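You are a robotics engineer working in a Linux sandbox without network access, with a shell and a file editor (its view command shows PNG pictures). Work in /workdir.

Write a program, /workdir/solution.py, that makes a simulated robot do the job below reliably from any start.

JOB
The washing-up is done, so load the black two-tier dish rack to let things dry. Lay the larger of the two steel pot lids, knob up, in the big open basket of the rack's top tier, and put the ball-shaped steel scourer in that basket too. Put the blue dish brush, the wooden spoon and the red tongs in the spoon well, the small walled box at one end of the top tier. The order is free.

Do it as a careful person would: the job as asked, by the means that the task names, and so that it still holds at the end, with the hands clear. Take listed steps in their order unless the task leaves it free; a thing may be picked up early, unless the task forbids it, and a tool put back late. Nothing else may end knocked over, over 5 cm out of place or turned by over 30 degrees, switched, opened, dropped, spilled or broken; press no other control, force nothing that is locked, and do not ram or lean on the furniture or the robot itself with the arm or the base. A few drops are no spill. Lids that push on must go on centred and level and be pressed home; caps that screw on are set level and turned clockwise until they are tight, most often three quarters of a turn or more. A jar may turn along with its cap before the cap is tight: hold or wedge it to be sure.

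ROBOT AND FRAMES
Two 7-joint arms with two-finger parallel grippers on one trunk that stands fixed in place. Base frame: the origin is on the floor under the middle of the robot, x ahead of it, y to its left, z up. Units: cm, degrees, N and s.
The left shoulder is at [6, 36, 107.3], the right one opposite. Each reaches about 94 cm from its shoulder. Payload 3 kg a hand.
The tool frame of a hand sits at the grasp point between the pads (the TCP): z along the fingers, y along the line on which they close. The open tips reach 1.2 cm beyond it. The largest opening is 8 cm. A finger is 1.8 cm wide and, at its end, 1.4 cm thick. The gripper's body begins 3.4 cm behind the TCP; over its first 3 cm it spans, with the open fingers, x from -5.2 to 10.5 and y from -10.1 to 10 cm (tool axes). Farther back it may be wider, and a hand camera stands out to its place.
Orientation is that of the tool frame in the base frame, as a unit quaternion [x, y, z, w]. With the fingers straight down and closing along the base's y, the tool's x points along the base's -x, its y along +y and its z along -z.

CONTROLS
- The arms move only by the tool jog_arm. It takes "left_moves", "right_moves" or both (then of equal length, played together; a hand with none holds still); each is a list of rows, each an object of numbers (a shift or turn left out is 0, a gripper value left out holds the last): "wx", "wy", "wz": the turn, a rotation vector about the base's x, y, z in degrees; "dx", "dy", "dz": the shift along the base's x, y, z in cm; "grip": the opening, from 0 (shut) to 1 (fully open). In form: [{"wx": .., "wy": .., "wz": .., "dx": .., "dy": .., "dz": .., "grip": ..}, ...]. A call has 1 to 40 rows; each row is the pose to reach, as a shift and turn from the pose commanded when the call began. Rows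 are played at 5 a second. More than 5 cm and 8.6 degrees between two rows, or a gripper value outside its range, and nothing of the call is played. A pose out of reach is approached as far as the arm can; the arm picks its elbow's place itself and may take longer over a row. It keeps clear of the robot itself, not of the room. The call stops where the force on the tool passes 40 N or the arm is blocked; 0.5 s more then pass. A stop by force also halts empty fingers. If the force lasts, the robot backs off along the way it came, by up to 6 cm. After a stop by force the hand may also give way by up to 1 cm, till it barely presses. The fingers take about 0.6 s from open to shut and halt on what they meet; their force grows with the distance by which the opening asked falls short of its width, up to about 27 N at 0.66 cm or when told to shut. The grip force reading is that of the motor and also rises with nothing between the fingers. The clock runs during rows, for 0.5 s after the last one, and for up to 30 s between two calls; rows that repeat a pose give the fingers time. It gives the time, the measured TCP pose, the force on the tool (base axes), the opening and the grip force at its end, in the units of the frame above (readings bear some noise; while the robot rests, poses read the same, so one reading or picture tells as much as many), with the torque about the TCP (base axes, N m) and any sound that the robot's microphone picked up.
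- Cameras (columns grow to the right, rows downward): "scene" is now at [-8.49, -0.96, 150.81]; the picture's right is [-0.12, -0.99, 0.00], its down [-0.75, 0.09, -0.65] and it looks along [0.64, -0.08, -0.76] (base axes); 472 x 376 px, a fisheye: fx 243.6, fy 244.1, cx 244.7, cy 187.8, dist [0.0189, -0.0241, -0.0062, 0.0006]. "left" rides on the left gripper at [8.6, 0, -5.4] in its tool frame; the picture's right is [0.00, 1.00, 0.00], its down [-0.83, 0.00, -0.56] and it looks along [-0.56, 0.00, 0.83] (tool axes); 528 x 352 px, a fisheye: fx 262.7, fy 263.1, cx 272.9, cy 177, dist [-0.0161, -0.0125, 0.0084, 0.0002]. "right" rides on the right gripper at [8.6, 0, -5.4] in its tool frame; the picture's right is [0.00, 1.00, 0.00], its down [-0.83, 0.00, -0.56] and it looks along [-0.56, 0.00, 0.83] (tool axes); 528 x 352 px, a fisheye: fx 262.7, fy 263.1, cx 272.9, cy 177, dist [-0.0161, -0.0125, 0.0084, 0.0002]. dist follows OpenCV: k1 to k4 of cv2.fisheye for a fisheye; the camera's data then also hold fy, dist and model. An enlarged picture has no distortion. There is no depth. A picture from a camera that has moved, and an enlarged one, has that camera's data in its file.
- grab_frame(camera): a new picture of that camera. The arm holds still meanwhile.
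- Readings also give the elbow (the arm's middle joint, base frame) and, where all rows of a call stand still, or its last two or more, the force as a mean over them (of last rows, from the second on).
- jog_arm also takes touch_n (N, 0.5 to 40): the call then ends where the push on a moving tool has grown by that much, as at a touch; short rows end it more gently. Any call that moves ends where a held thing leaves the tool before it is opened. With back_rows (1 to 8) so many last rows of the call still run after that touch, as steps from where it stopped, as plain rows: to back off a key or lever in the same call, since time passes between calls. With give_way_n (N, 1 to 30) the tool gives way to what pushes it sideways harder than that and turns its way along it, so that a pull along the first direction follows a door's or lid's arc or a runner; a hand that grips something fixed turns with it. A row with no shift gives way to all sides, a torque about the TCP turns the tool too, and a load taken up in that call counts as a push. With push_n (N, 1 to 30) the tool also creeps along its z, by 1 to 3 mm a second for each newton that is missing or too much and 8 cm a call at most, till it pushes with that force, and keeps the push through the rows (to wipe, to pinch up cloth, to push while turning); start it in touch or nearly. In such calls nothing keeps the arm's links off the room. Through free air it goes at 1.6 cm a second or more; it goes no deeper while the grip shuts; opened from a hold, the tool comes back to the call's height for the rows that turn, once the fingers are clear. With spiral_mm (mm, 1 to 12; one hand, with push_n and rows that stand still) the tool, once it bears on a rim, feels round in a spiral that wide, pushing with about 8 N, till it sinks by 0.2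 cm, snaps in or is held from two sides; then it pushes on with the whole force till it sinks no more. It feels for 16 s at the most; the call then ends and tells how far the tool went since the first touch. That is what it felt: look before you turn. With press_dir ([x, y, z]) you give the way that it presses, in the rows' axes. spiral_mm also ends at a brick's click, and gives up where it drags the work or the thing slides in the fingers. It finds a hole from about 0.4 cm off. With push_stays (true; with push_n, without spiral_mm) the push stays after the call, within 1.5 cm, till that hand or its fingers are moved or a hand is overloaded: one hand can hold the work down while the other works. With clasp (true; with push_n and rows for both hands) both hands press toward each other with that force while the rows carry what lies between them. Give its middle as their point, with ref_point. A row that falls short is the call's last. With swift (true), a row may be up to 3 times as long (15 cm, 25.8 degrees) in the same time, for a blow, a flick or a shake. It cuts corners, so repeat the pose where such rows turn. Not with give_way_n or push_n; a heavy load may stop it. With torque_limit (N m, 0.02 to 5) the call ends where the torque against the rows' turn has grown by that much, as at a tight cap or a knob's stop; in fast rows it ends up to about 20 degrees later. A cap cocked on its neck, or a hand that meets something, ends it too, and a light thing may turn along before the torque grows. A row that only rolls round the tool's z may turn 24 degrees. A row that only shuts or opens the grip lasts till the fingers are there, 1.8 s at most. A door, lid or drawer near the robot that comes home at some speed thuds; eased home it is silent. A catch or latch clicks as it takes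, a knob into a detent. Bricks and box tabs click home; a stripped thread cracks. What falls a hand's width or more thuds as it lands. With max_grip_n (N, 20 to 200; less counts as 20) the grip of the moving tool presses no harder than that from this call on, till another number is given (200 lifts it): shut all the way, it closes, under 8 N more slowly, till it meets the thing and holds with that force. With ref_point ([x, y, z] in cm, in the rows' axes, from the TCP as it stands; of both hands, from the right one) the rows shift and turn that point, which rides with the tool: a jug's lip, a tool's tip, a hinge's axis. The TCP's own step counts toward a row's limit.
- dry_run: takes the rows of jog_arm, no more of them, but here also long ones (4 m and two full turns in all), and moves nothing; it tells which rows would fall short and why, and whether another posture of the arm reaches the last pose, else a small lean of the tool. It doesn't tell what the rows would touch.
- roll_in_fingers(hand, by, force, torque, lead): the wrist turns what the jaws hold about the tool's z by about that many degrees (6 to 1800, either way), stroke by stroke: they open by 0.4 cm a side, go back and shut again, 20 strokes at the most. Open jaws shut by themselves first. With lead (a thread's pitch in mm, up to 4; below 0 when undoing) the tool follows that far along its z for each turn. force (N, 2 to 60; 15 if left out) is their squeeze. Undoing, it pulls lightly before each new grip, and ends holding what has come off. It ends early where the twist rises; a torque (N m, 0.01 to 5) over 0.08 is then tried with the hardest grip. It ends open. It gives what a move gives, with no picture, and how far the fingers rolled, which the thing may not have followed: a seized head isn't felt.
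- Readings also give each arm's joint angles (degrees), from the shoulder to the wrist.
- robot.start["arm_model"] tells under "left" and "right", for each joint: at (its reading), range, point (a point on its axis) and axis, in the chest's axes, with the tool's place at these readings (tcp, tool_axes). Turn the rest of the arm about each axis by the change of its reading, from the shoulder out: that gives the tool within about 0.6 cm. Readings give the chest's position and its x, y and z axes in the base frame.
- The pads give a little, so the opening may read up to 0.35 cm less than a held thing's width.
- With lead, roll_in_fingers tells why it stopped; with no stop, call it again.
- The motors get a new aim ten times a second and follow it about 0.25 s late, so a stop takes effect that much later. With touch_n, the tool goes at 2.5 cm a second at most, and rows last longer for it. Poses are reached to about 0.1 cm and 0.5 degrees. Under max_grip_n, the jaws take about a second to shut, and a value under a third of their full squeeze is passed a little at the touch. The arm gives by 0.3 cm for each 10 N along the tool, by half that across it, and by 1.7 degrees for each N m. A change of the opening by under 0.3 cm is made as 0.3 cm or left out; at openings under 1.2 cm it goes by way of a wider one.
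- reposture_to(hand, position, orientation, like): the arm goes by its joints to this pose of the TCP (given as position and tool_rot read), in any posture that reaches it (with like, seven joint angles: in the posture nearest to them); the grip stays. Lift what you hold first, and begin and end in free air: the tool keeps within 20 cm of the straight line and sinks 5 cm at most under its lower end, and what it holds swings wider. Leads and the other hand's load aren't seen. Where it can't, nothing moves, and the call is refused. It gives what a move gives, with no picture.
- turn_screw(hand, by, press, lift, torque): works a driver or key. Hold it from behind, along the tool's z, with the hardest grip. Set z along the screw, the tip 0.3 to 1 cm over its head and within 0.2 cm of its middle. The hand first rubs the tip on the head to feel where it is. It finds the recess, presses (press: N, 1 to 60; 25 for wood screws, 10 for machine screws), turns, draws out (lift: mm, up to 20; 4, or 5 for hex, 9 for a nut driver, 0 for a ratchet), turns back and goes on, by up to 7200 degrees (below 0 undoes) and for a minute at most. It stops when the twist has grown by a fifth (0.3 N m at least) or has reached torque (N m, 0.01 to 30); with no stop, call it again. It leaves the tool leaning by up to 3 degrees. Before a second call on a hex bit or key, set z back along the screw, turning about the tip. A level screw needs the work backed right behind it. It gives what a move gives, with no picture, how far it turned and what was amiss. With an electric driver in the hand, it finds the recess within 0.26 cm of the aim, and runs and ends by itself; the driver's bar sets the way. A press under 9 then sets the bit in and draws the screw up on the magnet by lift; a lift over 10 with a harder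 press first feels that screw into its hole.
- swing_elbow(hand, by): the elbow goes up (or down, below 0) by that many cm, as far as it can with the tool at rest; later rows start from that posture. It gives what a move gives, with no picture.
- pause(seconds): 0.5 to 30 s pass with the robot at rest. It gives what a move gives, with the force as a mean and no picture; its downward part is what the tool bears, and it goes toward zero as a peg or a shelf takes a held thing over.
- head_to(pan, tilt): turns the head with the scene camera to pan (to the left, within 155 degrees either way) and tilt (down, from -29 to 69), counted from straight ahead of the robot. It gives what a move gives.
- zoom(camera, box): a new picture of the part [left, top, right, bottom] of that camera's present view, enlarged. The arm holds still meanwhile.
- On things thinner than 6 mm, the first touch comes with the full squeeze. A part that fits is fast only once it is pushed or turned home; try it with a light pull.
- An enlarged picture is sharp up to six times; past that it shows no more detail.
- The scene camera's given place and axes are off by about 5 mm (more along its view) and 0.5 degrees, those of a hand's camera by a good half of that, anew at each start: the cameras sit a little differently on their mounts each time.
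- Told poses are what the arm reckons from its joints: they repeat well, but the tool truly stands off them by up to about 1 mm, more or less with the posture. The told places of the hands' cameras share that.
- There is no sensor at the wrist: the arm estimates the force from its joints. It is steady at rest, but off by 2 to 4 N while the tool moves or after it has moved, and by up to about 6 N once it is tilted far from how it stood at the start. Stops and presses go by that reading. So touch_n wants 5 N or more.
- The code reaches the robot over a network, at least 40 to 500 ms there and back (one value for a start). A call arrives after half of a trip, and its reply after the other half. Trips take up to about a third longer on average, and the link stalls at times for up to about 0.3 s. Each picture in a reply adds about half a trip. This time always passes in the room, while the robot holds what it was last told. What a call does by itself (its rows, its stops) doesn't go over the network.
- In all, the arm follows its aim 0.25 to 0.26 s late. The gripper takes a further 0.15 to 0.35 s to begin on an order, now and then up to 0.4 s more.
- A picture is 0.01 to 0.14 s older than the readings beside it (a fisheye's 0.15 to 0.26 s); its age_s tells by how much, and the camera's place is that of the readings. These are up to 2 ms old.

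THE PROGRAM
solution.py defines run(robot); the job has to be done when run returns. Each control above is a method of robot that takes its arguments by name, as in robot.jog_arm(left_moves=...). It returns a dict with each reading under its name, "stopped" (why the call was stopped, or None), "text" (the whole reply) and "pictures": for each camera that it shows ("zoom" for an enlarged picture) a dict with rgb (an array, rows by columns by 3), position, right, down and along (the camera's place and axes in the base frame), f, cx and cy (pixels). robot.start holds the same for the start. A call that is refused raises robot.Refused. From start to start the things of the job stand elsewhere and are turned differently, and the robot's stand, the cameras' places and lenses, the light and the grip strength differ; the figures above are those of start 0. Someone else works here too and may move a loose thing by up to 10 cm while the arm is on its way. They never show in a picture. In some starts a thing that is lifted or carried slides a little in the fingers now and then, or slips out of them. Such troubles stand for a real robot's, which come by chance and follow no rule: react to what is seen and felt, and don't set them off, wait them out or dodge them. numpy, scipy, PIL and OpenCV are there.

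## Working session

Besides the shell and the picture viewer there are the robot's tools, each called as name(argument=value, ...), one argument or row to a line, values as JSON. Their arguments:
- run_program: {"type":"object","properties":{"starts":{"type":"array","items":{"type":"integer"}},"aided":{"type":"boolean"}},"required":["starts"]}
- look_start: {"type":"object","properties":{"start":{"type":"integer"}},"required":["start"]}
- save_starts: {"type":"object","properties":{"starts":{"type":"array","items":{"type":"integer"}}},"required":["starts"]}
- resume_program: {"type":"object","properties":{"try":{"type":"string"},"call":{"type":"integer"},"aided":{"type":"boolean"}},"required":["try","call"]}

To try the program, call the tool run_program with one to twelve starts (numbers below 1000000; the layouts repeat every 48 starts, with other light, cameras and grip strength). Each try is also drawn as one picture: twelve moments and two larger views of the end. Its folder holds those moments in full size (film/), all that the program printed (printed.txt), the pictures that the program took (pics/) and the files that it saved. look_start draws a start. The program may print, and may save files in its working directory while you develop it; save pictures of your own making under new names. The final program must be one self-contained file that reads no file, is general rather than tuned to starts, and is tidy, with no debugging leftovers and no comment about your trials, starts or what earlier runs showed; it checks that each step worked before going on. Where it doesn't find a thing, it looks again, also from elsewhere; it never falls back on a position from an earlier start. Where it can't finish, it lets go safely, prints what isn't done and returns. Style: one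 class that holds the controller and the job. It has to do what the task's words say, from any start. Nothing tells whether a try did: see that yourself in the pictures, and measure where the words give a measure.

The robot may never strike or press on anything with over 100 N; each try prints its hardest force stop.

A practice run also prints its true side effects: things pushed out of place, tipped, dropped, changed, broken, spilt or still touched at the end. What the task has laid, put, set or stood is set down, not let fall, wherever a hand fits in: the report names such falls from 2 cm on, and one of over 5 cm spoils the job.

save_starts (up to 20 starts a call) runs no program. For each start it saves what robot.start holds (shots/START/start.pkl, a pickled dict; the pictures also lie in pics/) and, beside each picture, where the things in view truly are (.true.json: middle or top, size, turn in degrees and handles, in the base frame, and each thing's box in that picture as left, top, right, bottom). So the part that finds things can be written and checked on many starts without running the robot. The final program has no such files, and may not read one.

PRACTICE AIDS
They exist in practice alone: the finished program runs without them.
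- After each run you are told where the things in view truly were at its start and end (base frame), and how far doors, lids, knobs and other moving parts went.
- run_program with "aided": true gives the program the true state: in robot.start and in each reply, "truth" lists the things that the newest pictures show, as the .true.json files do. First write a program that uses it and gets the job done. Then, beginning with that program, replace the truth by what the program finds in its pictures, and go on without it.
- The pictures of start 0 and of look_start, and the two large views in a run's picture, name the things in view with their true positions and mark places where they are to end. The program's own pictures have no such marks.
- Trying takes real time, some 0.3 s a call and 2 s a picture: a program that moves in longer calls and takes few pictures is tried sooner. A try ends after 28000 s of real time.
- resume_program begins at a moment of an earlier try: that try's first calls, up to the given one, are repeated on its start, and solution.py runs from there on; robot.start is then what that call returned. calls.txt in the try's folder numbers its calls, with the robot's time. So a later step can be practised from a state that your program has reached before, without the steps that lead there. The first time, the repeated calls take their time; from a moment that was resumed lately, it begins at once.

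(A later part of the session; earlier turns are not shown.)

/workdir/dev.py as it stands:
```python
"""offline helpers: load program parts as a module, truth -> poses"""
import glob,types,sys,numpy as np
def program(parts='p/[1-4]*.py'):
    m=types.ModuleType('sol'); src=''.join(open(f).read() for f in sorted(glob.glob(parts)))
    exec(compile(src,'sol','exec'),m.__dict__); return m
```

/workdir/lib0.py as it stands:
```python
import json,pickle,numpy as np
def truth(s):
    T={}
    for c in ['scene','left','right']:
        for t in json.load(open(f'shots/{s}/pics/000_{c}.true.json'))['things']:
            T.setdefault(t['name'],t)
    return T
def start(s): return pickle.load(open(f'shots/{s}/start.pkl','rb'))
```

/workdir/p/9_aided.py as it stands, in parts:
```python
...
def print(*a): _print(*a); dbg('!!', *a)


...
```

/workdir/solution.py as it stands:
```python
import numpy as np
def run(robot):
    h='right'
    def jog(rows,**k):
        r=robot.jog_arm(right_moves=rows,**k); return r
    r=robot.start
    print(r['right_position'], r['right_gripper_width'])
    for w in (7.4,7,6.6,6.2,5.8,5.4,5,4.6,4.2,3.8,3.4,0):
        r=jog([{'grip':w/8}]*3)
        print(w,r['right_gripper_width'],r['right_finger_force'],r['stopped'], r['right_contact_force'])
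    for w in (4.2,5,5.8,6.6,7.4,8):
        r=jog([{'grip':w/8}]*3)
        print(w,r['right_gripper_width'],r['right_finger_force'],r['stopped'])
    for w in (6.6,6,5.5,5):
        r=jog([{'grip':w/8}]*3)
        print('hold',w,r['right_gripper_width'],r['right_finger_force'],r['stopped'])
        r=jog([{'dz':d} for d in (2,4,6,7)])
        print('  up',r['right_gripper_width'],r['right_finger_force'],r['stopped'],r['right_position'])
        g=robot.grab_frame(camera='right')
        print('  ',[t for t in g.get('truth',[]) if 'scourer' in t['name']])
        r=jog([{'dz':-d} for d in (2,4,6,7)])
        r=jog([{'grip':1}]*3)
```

```bash
cd /workdir; cat > x/sc.py <<'E'
import numpy as np
def run(robot):
    def jog(d,n,**k):
        r=robot.jog_arm(right_moves=[dict(zip(('dx','dy','dz'),(np.array(d)*i/n).tolist())) for i in range(1,n+1)],**k)
        print(r['right_position'],r['right_gripper_width'],r['right_finger_force'],(r['stopped'] or '')[:70]); return r
    def truth():
        g=robot.grab_frame(camera='right')
        print('  ',[(t['centre'],t['tilt']) for t in g.get('truth',[]) if 'scourer' in t['name']])
    if DZ: jog([0,0,DZ],1)
    r=robot.jog_arm(right_moves=[{'grip':0}]*2); print(r['right_gripper_width'],r['right_finger_force'],r['stopped'])
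    jog([0,0,7],4); 
    if LOOK: truth()
    jog([-6,-7,30],16); truth()
    for i in range(3):
        jog([0,6,-10],6); jog([0,-6,10],6); truth()
E
(echo "DZ=0;LOOK=0"; cat x/sc.py) > solution.py
```

```text
(no output)
```

resume_program(
  try="runs/021_start74",
  call=91,
  aided=true,
)

```text
start 74: the program ran to its end; ended at 193 s after 13 calls; force stops 0; side effects: none; picture: runs/023_start74/film.png
truly, at the start (base frame, cm): large steel lid middle [60.1, 12.6, 88.9], turned -180.0 degrees; dish rack top basket top [64.3, -31.5, 103.6], turned 180.0 degrees; steel scourer middle [65.2, 33.9, 87.7], turned 104.0 degrees; dish brush middle [81.0, 31.0, 88.0], turned -88.0 degrees; dish rack spoon well top [58.9, -9.8, 103.6], turned 180.0 degrees; wooden spoon middle [65.0, 45.0, 86.8], turned 180.0 degrees; tongs middle [69.4, -55.9, 87.5], turned 0.0 degrees
truly, at the end (base frame, cm): large steel lid middle [63.9, -28.5, 111.2], turned 148.0 degrees; steel scourer middle [61.1, 15.8, 87.7], turned 72.0 degrees; dish brush middle [81.0, 31.0, 88.0], turned -88.0 degrees; dish rack spoon well top [58.9, -9.8, 103.6], turned 180.0 degrees; wooden spoon middle [65.0, 45.0, 86.8], turned 180.0 degrees; dish rack middle [62.5, -24.5, 99.7], turned 180.0 degrees
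truly, parts that move: top drawer slides from 0 (shut) to 515 (open) mm: -0 at the start, -0 to -0 on the way, -0 at the end
4.42 24.1 None
[62.71, 14.74, 95.06] 2.63 0.1 stopped in row 4 (right hand): the held thing left the tool; the comma
[56.72, 7.75, 125.0] 0.0 23.8 
   [([61.1, 15.8, 87.7], 0)]
[56.67, 13.76, 115.08] 0.0 23.6 
[56.7, 7.73, 125.05] 0.0 23.5 
   [([61.1, 15.8, 87.7], 0)]
[56.68, 13.8, 115.0] 0.0 23.0 
[56.72, 7.74, 125.08] 0.0 23.2 
   [([61.1, 15.8, 87.7], 0)]
[56.69, 13.75, 115.06] 0.0 23.2 
[56.74, 7.71, 125.03] 0.0 23.3 
   [([61.1, 15.8, 87.7], 0)]
```

```bash
cd /workdir; (echo "DZ=-0.5;LOOK=0"; cat x/sc.py) > solution.py
```

```text
(no output)
```

resume_program(
  try="runs/021_start74",
  call=91,
  aided=true,
)

```text
start 74: the program ran to its end; ended at 194 s after 14 calls; force stops 0; side effects: scourer is still touched; picture: runs/024_start74/film.png
truly, at the start (base frame, cm): large steel lid middle [60.1, 12.6, 88.9], turned -180.0 degrees; dish rack top basket top [64.3, -31.5, 103.6], turned 180.0 degrees; steel scourer middle [65.2, 33.9, 87.7], turned 104.0 degrees; dish brush middle [81.0, 31.0, 88.0], turned -88.0 degrees; dish rack spoon well top [58.9, -9.8, 103.6], turned 180.0 degrees; wooden spoon middle [65.0, 45.0, 86.8], turned 180.0 degrees; tongs middle [69.4, -55.9, 87.5], turned 0.0 degrees
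truly, at the end (base frame, cm): large steel lid middle [63.9, -28.5, 111.2], turned 148.0 degrees; steel scourer middle [56.5, 7.9, 123.1], turned 63.0 degrees; dish brush middle [81.0, 31.0, 88.0], turned -88.0 degrees; dish rack spoon well top [58.9, -9.8, 103.6], turned 180.0 degrees; wooden spoon middle [65.0, 45.0, 86.8], turned 180.0 degrees; dish rack middle [62.5, -24.5, 99.7], turned 180.0 degrees
truly, parts that move: top drawer slides from 0 (shut) to 515 (open) mm: -0 at the start, -0 to -0 on the way, -0 at the end
[62.72, 14.78, 87.56] 8.01 0.0 
4.55 23.5 None
[62.72, 14.77, 94.56] 4.03 26.0 
[56.73, 7.76, 124.44] 3.56 27.0 
   [([56.5, 7.9, 123.5], 25)]
[56.72, 13.78, 114.57] 3.59 27.5 
[56.67, 7.75, 124.48] 3.59 27.4 
   [([56.5, 7.9, 123.5], 25)]
[56.73, 13.76, 114.52] 3.59 27.4 
[56.67, 7.7, 124.59] 3.59 27.4 
   [([56.5, 7.8, 123.5], 25)]
[56.68, 13.77, 114.52] 3.59 27.5 
[56.66, 7.75, 124.49] 3.54 26.2 
   [([56.5, 7.9, 123.1], 28)]
```

```bash
cd /workdir; for r in 020 021; do echo $r; grep -h -E "found large lid.*STOWED" runs/${r}_start*/debug.txt | sed 's/.*STOWED//' | tr '\n' ';'; echo;  grep -h -E "found scourer.*STOWED" runs/${r}_start*/debug.txt | sed 's/.*STOWED//' | tr '\n' ';'; echo; done; grep -n "ARCH_TOP - 0.6" runs/020_start53/solution.py runs/017_start14/solution.py; cat t8.py; grep -B3 -A8 "put \[ *[0-9.]* -[34][0-9].[0-9] 107" runs/021_start7[03]/debug.txt | cut -c1-190
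```

```text
020
 [ 1.2 -3.5 25.1] 1; [ 1.5 -3.5 25.2] 2; [ 0.5 -3.5 25.1] 0; [ 1.2 -3.6 25.1] 1; [ 1.1 -3.7 25.1] 1; [ 1.3 -3.6 25.1] 1; [ 1.1 -2.7 25.2] 1; [ 1.2 -3.6 25.1] 1; [ 1.  -3.8 25.1] 1; [ 1.1 -3.7 25.1] 1; [ 0.9 -3.8 25.1] 1;
 [  1.2 -17.7  19.7] 5; [  1.3 -17.3  19.3] 0; [  0.6 -17.6  19.6] 2; [  1.1 -17.   19.3] 0; [  1.2 -16.9  19.3] 0; [  1.1 -17.4  19.6] 6; [  0.2 -17.4  19.3] 0; [  1.  -17.9  19.7] 6; [  0.8 -17.   19.3] 0; [  1.1 -17.2  19.3] 0; [  0.9 -17.6  19.5] 4; [  0.8 -17.2  19.3] 0;
021
 [ 0.4 -4.  25.1] 1; [ 0.4 -3.9 25.2] 0; [ 0.4 -3.9 25.1] 1; [ 0.2 -3.8 25.2] 0; [ 0.3 -4.  25.2] 0; [ 0.3 -3.8 25.2] 0; [ 0.8 -3.6 25.1] 1; [-0.7 -3.4 24.9] 0; [ 0.4 -4.  25.2] 0; [ 0.4 -4.  25.1] 0; [ 0.2 -3.8 25.2] 0; [ 0.3 -3.9 25.2] 0;
 [  0.4 -17.8  19.5] 3; [  1.  -17.5  19.7] 6; [  0.5 -17.4  19.3] 0; [  0.6 -16.6  20.6] 39; [  0.9 -17.   19.3] 0; [  0.8 -16.9  19.4] 2; [  1.1 -16.8  19.3] 0; [  0.6 -17.7  19.7] 6; [  0.9 -16.8  19.3] 0; [  0.7 -17.7  19.5] 3;
runs/020_start53/solution.py:752:            spots = [[1.0, -3.6, ARCH_TOP - 0.6]] if name == LID else [[0.8, -17.4, z] for z in (19.5, 20.3)]
runs/017_start14/solution.py:735:            spots = [[1.0, -3.6, ARCH_TOP - 0.6]] if name == LID else [[0.8, -17.4, z] for z in (19.5, 20.3)]
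from lib0 import *
import dev,time,sys,os
m=dev.program('p/[128]*.py'); np.set_printoptions(precision=1,suppress=True,linewidth=200)
class R: start={}
names=[n for n in m.THINGS if sys.argv[1] in n or sys.argv[1]=='all']
for s in map(int,sys.argv[2:]):
    T=truth(s); j=m.DishRackJob(R); j.rack=m.true_rack(T['dish rack spoon well'])
    off=j.rack[:3,3]-[63.65,-24.85,86]
    j.relief={'left':np.array([np.array(p)+c for c,r,z in [((105,31,0),11.8,94),((85,52.5,0),5,90),((88,10,0),2,91),((84.6,-72.4,0),8.4,90.5)] for p in m.ring(r+.7,60,z)])+off}
    for n in names:
        if m.TRUE_NAMES[n] not in T: continue
        P=m.true_pose(n,T[m.TRUE_NAMES[n]],int(os.environ.get('ROLL',0))); t=time.time()
        j.stowed={k:j.rack@(m.pose([1,-3.6,22.2]) if k==m.LID else m.pose([1,-17.5,17.6]) if k==m.SCOURER else m.shifted(m.leaning_in_well(k,0,0),[0,-0.8,0])) for k in m.THINGS[:m.THINGS.index(n)]}
        h='%d %s %-12s'%(s,off[:2].round(),n)
        p=j.plan_step(n,P)
        if not p: print(h,'NONE',(P[:3,3]-off)[:2],P[:2,0]); continue
        h+=' %s m%.1f cost %.1f %.1fs'%(p['hand'],j.margin,p['cost'],time.time()-t)
        if 'push' in p: print(h,'PUSH',p['push'][2][:2,3]-off[:2],p['push'][3][:2,3]-off[:2],p['push'][2][:3,2],j.arm_room(p['hand'],p['joints'],m.hand_spheres(0)).min().round(1)); continue
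        room=[j.arm_room(p['hand'],p[k],m.hand_spheres(3)).min().round(1) for k in('pick_joints','put_joints')]
        G=p['put'][0]@np.linalg.inv(p['hold'])
        print(h,'DIRECT' if p['into_rack'] else 'RELAY%d'%p['stage'],'room',*room,'hold',p['hold'][:3,3],'z',p['pick'][0][:3,2],p['put'][0][:3,2],'' if p['into_rack'] else (G[:2,3]-off[:2],G[:2,0]))
runs/021_start70/debug.txt-   #71 jog_ t=128 [62.54, 14.05, 88.1] w3.82 touch
runs/021_start70/debug.txt-   opened 3.82 -> 7.98 0.0 y [-0.5 -0.9  0. ]
runs/021_start70/debug.txt-#85 t=150 found scourer [-0.9 38.2  0. ] dir [0. 0. 1.] roll 0 err [-0.  -0.7  0. ]
runs/021_start70/debug.txt:   plan right direct m 1.0 cost 7.2 hold [0.  0.  2.1] z [ 0.  0. -1.] put [ 64.4 -42.3 107.6] 1s
runs/021_start70/debug.txt-   hover [0.4 0.3 0. ] err [ 0.4 -0.5  0. ]
runs/021_start70/debug.txt-   #99 jog_ t=184 [64.32, -42.23, 109.59] w3.84 touch
runs/021_start70/debug.txt-   opened 3.84 -> 8.0 0.0 y [-1. -0. -0.]
runs/021_start70/debug.txt-#155 t=258 NOT FOUND scourer [64.9, -41.8, 106.8]
runs/021_start70/debug.txt-#155 t=258 found wooden spoon [ 1.7 69.4  0.6] dir [ 1. -0.  0.] roll 0 err [-0.  -0.5  0. ]
runs/021_start70/debug.txt-   plan left direct m 1.0 cost 3.9 hold [21.   0.   0.7] z [ 0.  0. -1.] put [ 55.1  -0.6 118.2] 0s
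runs/021_start70/debug.txt-   hover [-0.6  0.5  0. ] err [-0.6  0.1  0. ]
runs/021_start70/debug.txt-   held w 1.09 foot moved [ 1.7 -0.  -1.4] err [ 0.  -0.5 -0.4] err [0.1 0.8 0.6]
--
runs/021_start73/debug.txt-   #70 jog_ t=123 [62.61, 14.18, 88.18] w4.01 touch
runs/021_start73/debug.txt-   opened 4.01 -> 7.99 0.0 y [ 0.5 -0.9 -0. ]
runs/021_start73/debug.txt-#83 t=142 found scourer [-1.  38.6  0. ] dir [0. 0. 1.] roll 0 err [-0.3 -0.4  0. ]
runs/021_start73/debug.txt:   plan right direct m 1.0 cost 7.2 hold [0.  0.  2.1] z [ 0.  0. -1.] put [ 64.4 -42.1 107.6] 0s
runs/021_start73/debug.txt-   hover [0.6 0.5 0. ] err [0.3 0.1 0. ]
runs/021_start73/debug.txt-   opened 4.05 -> 7.92 0.0 y [-1.  0. -0.]
runs/021_start73/debug.txt-#109 t=193 found scourer [  0.6 -16.7  18.3] dir [0. 0. 1.] roll 0 err [ 0.  -0.  -0.5] STOWED [  0.6 -16.6  20.6] 39
runs/021_start73/debug.txt-#118 t=206 found wooden spoon [ 0.9 70.   0.6] dir [ 1. -0.  0.] roll 0 err [-0.5  0.1  0. ]
runs/021_start73/debug.txt-   plan left direct m 1.0 cost 3.9 hold [21.   0.   0.7] z [ 0.  0. -1.] put [ 55.1  -0.5 118.2] 0s
runs/021_start73/debug.txt-   hover [ 0.1 -0.6  0. ] err [-0.4 -0.6  0. ]
runs/021_start73/debug.txt-   held w 1.12 foot moved [0.  0.  0.9] err [ 0.  -0.3 -0.1] err [ 0.  -0.2 -0.1]
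runs/021_start73/debug.txt-#147 t=266 found wooden spoon [-8.3 20.1 26.1] dir [0.  0.8 0.6] roll 180 err [ 0.  -0.1 -0.6] STOWED [-8.4 20.1 26.8] 39
```

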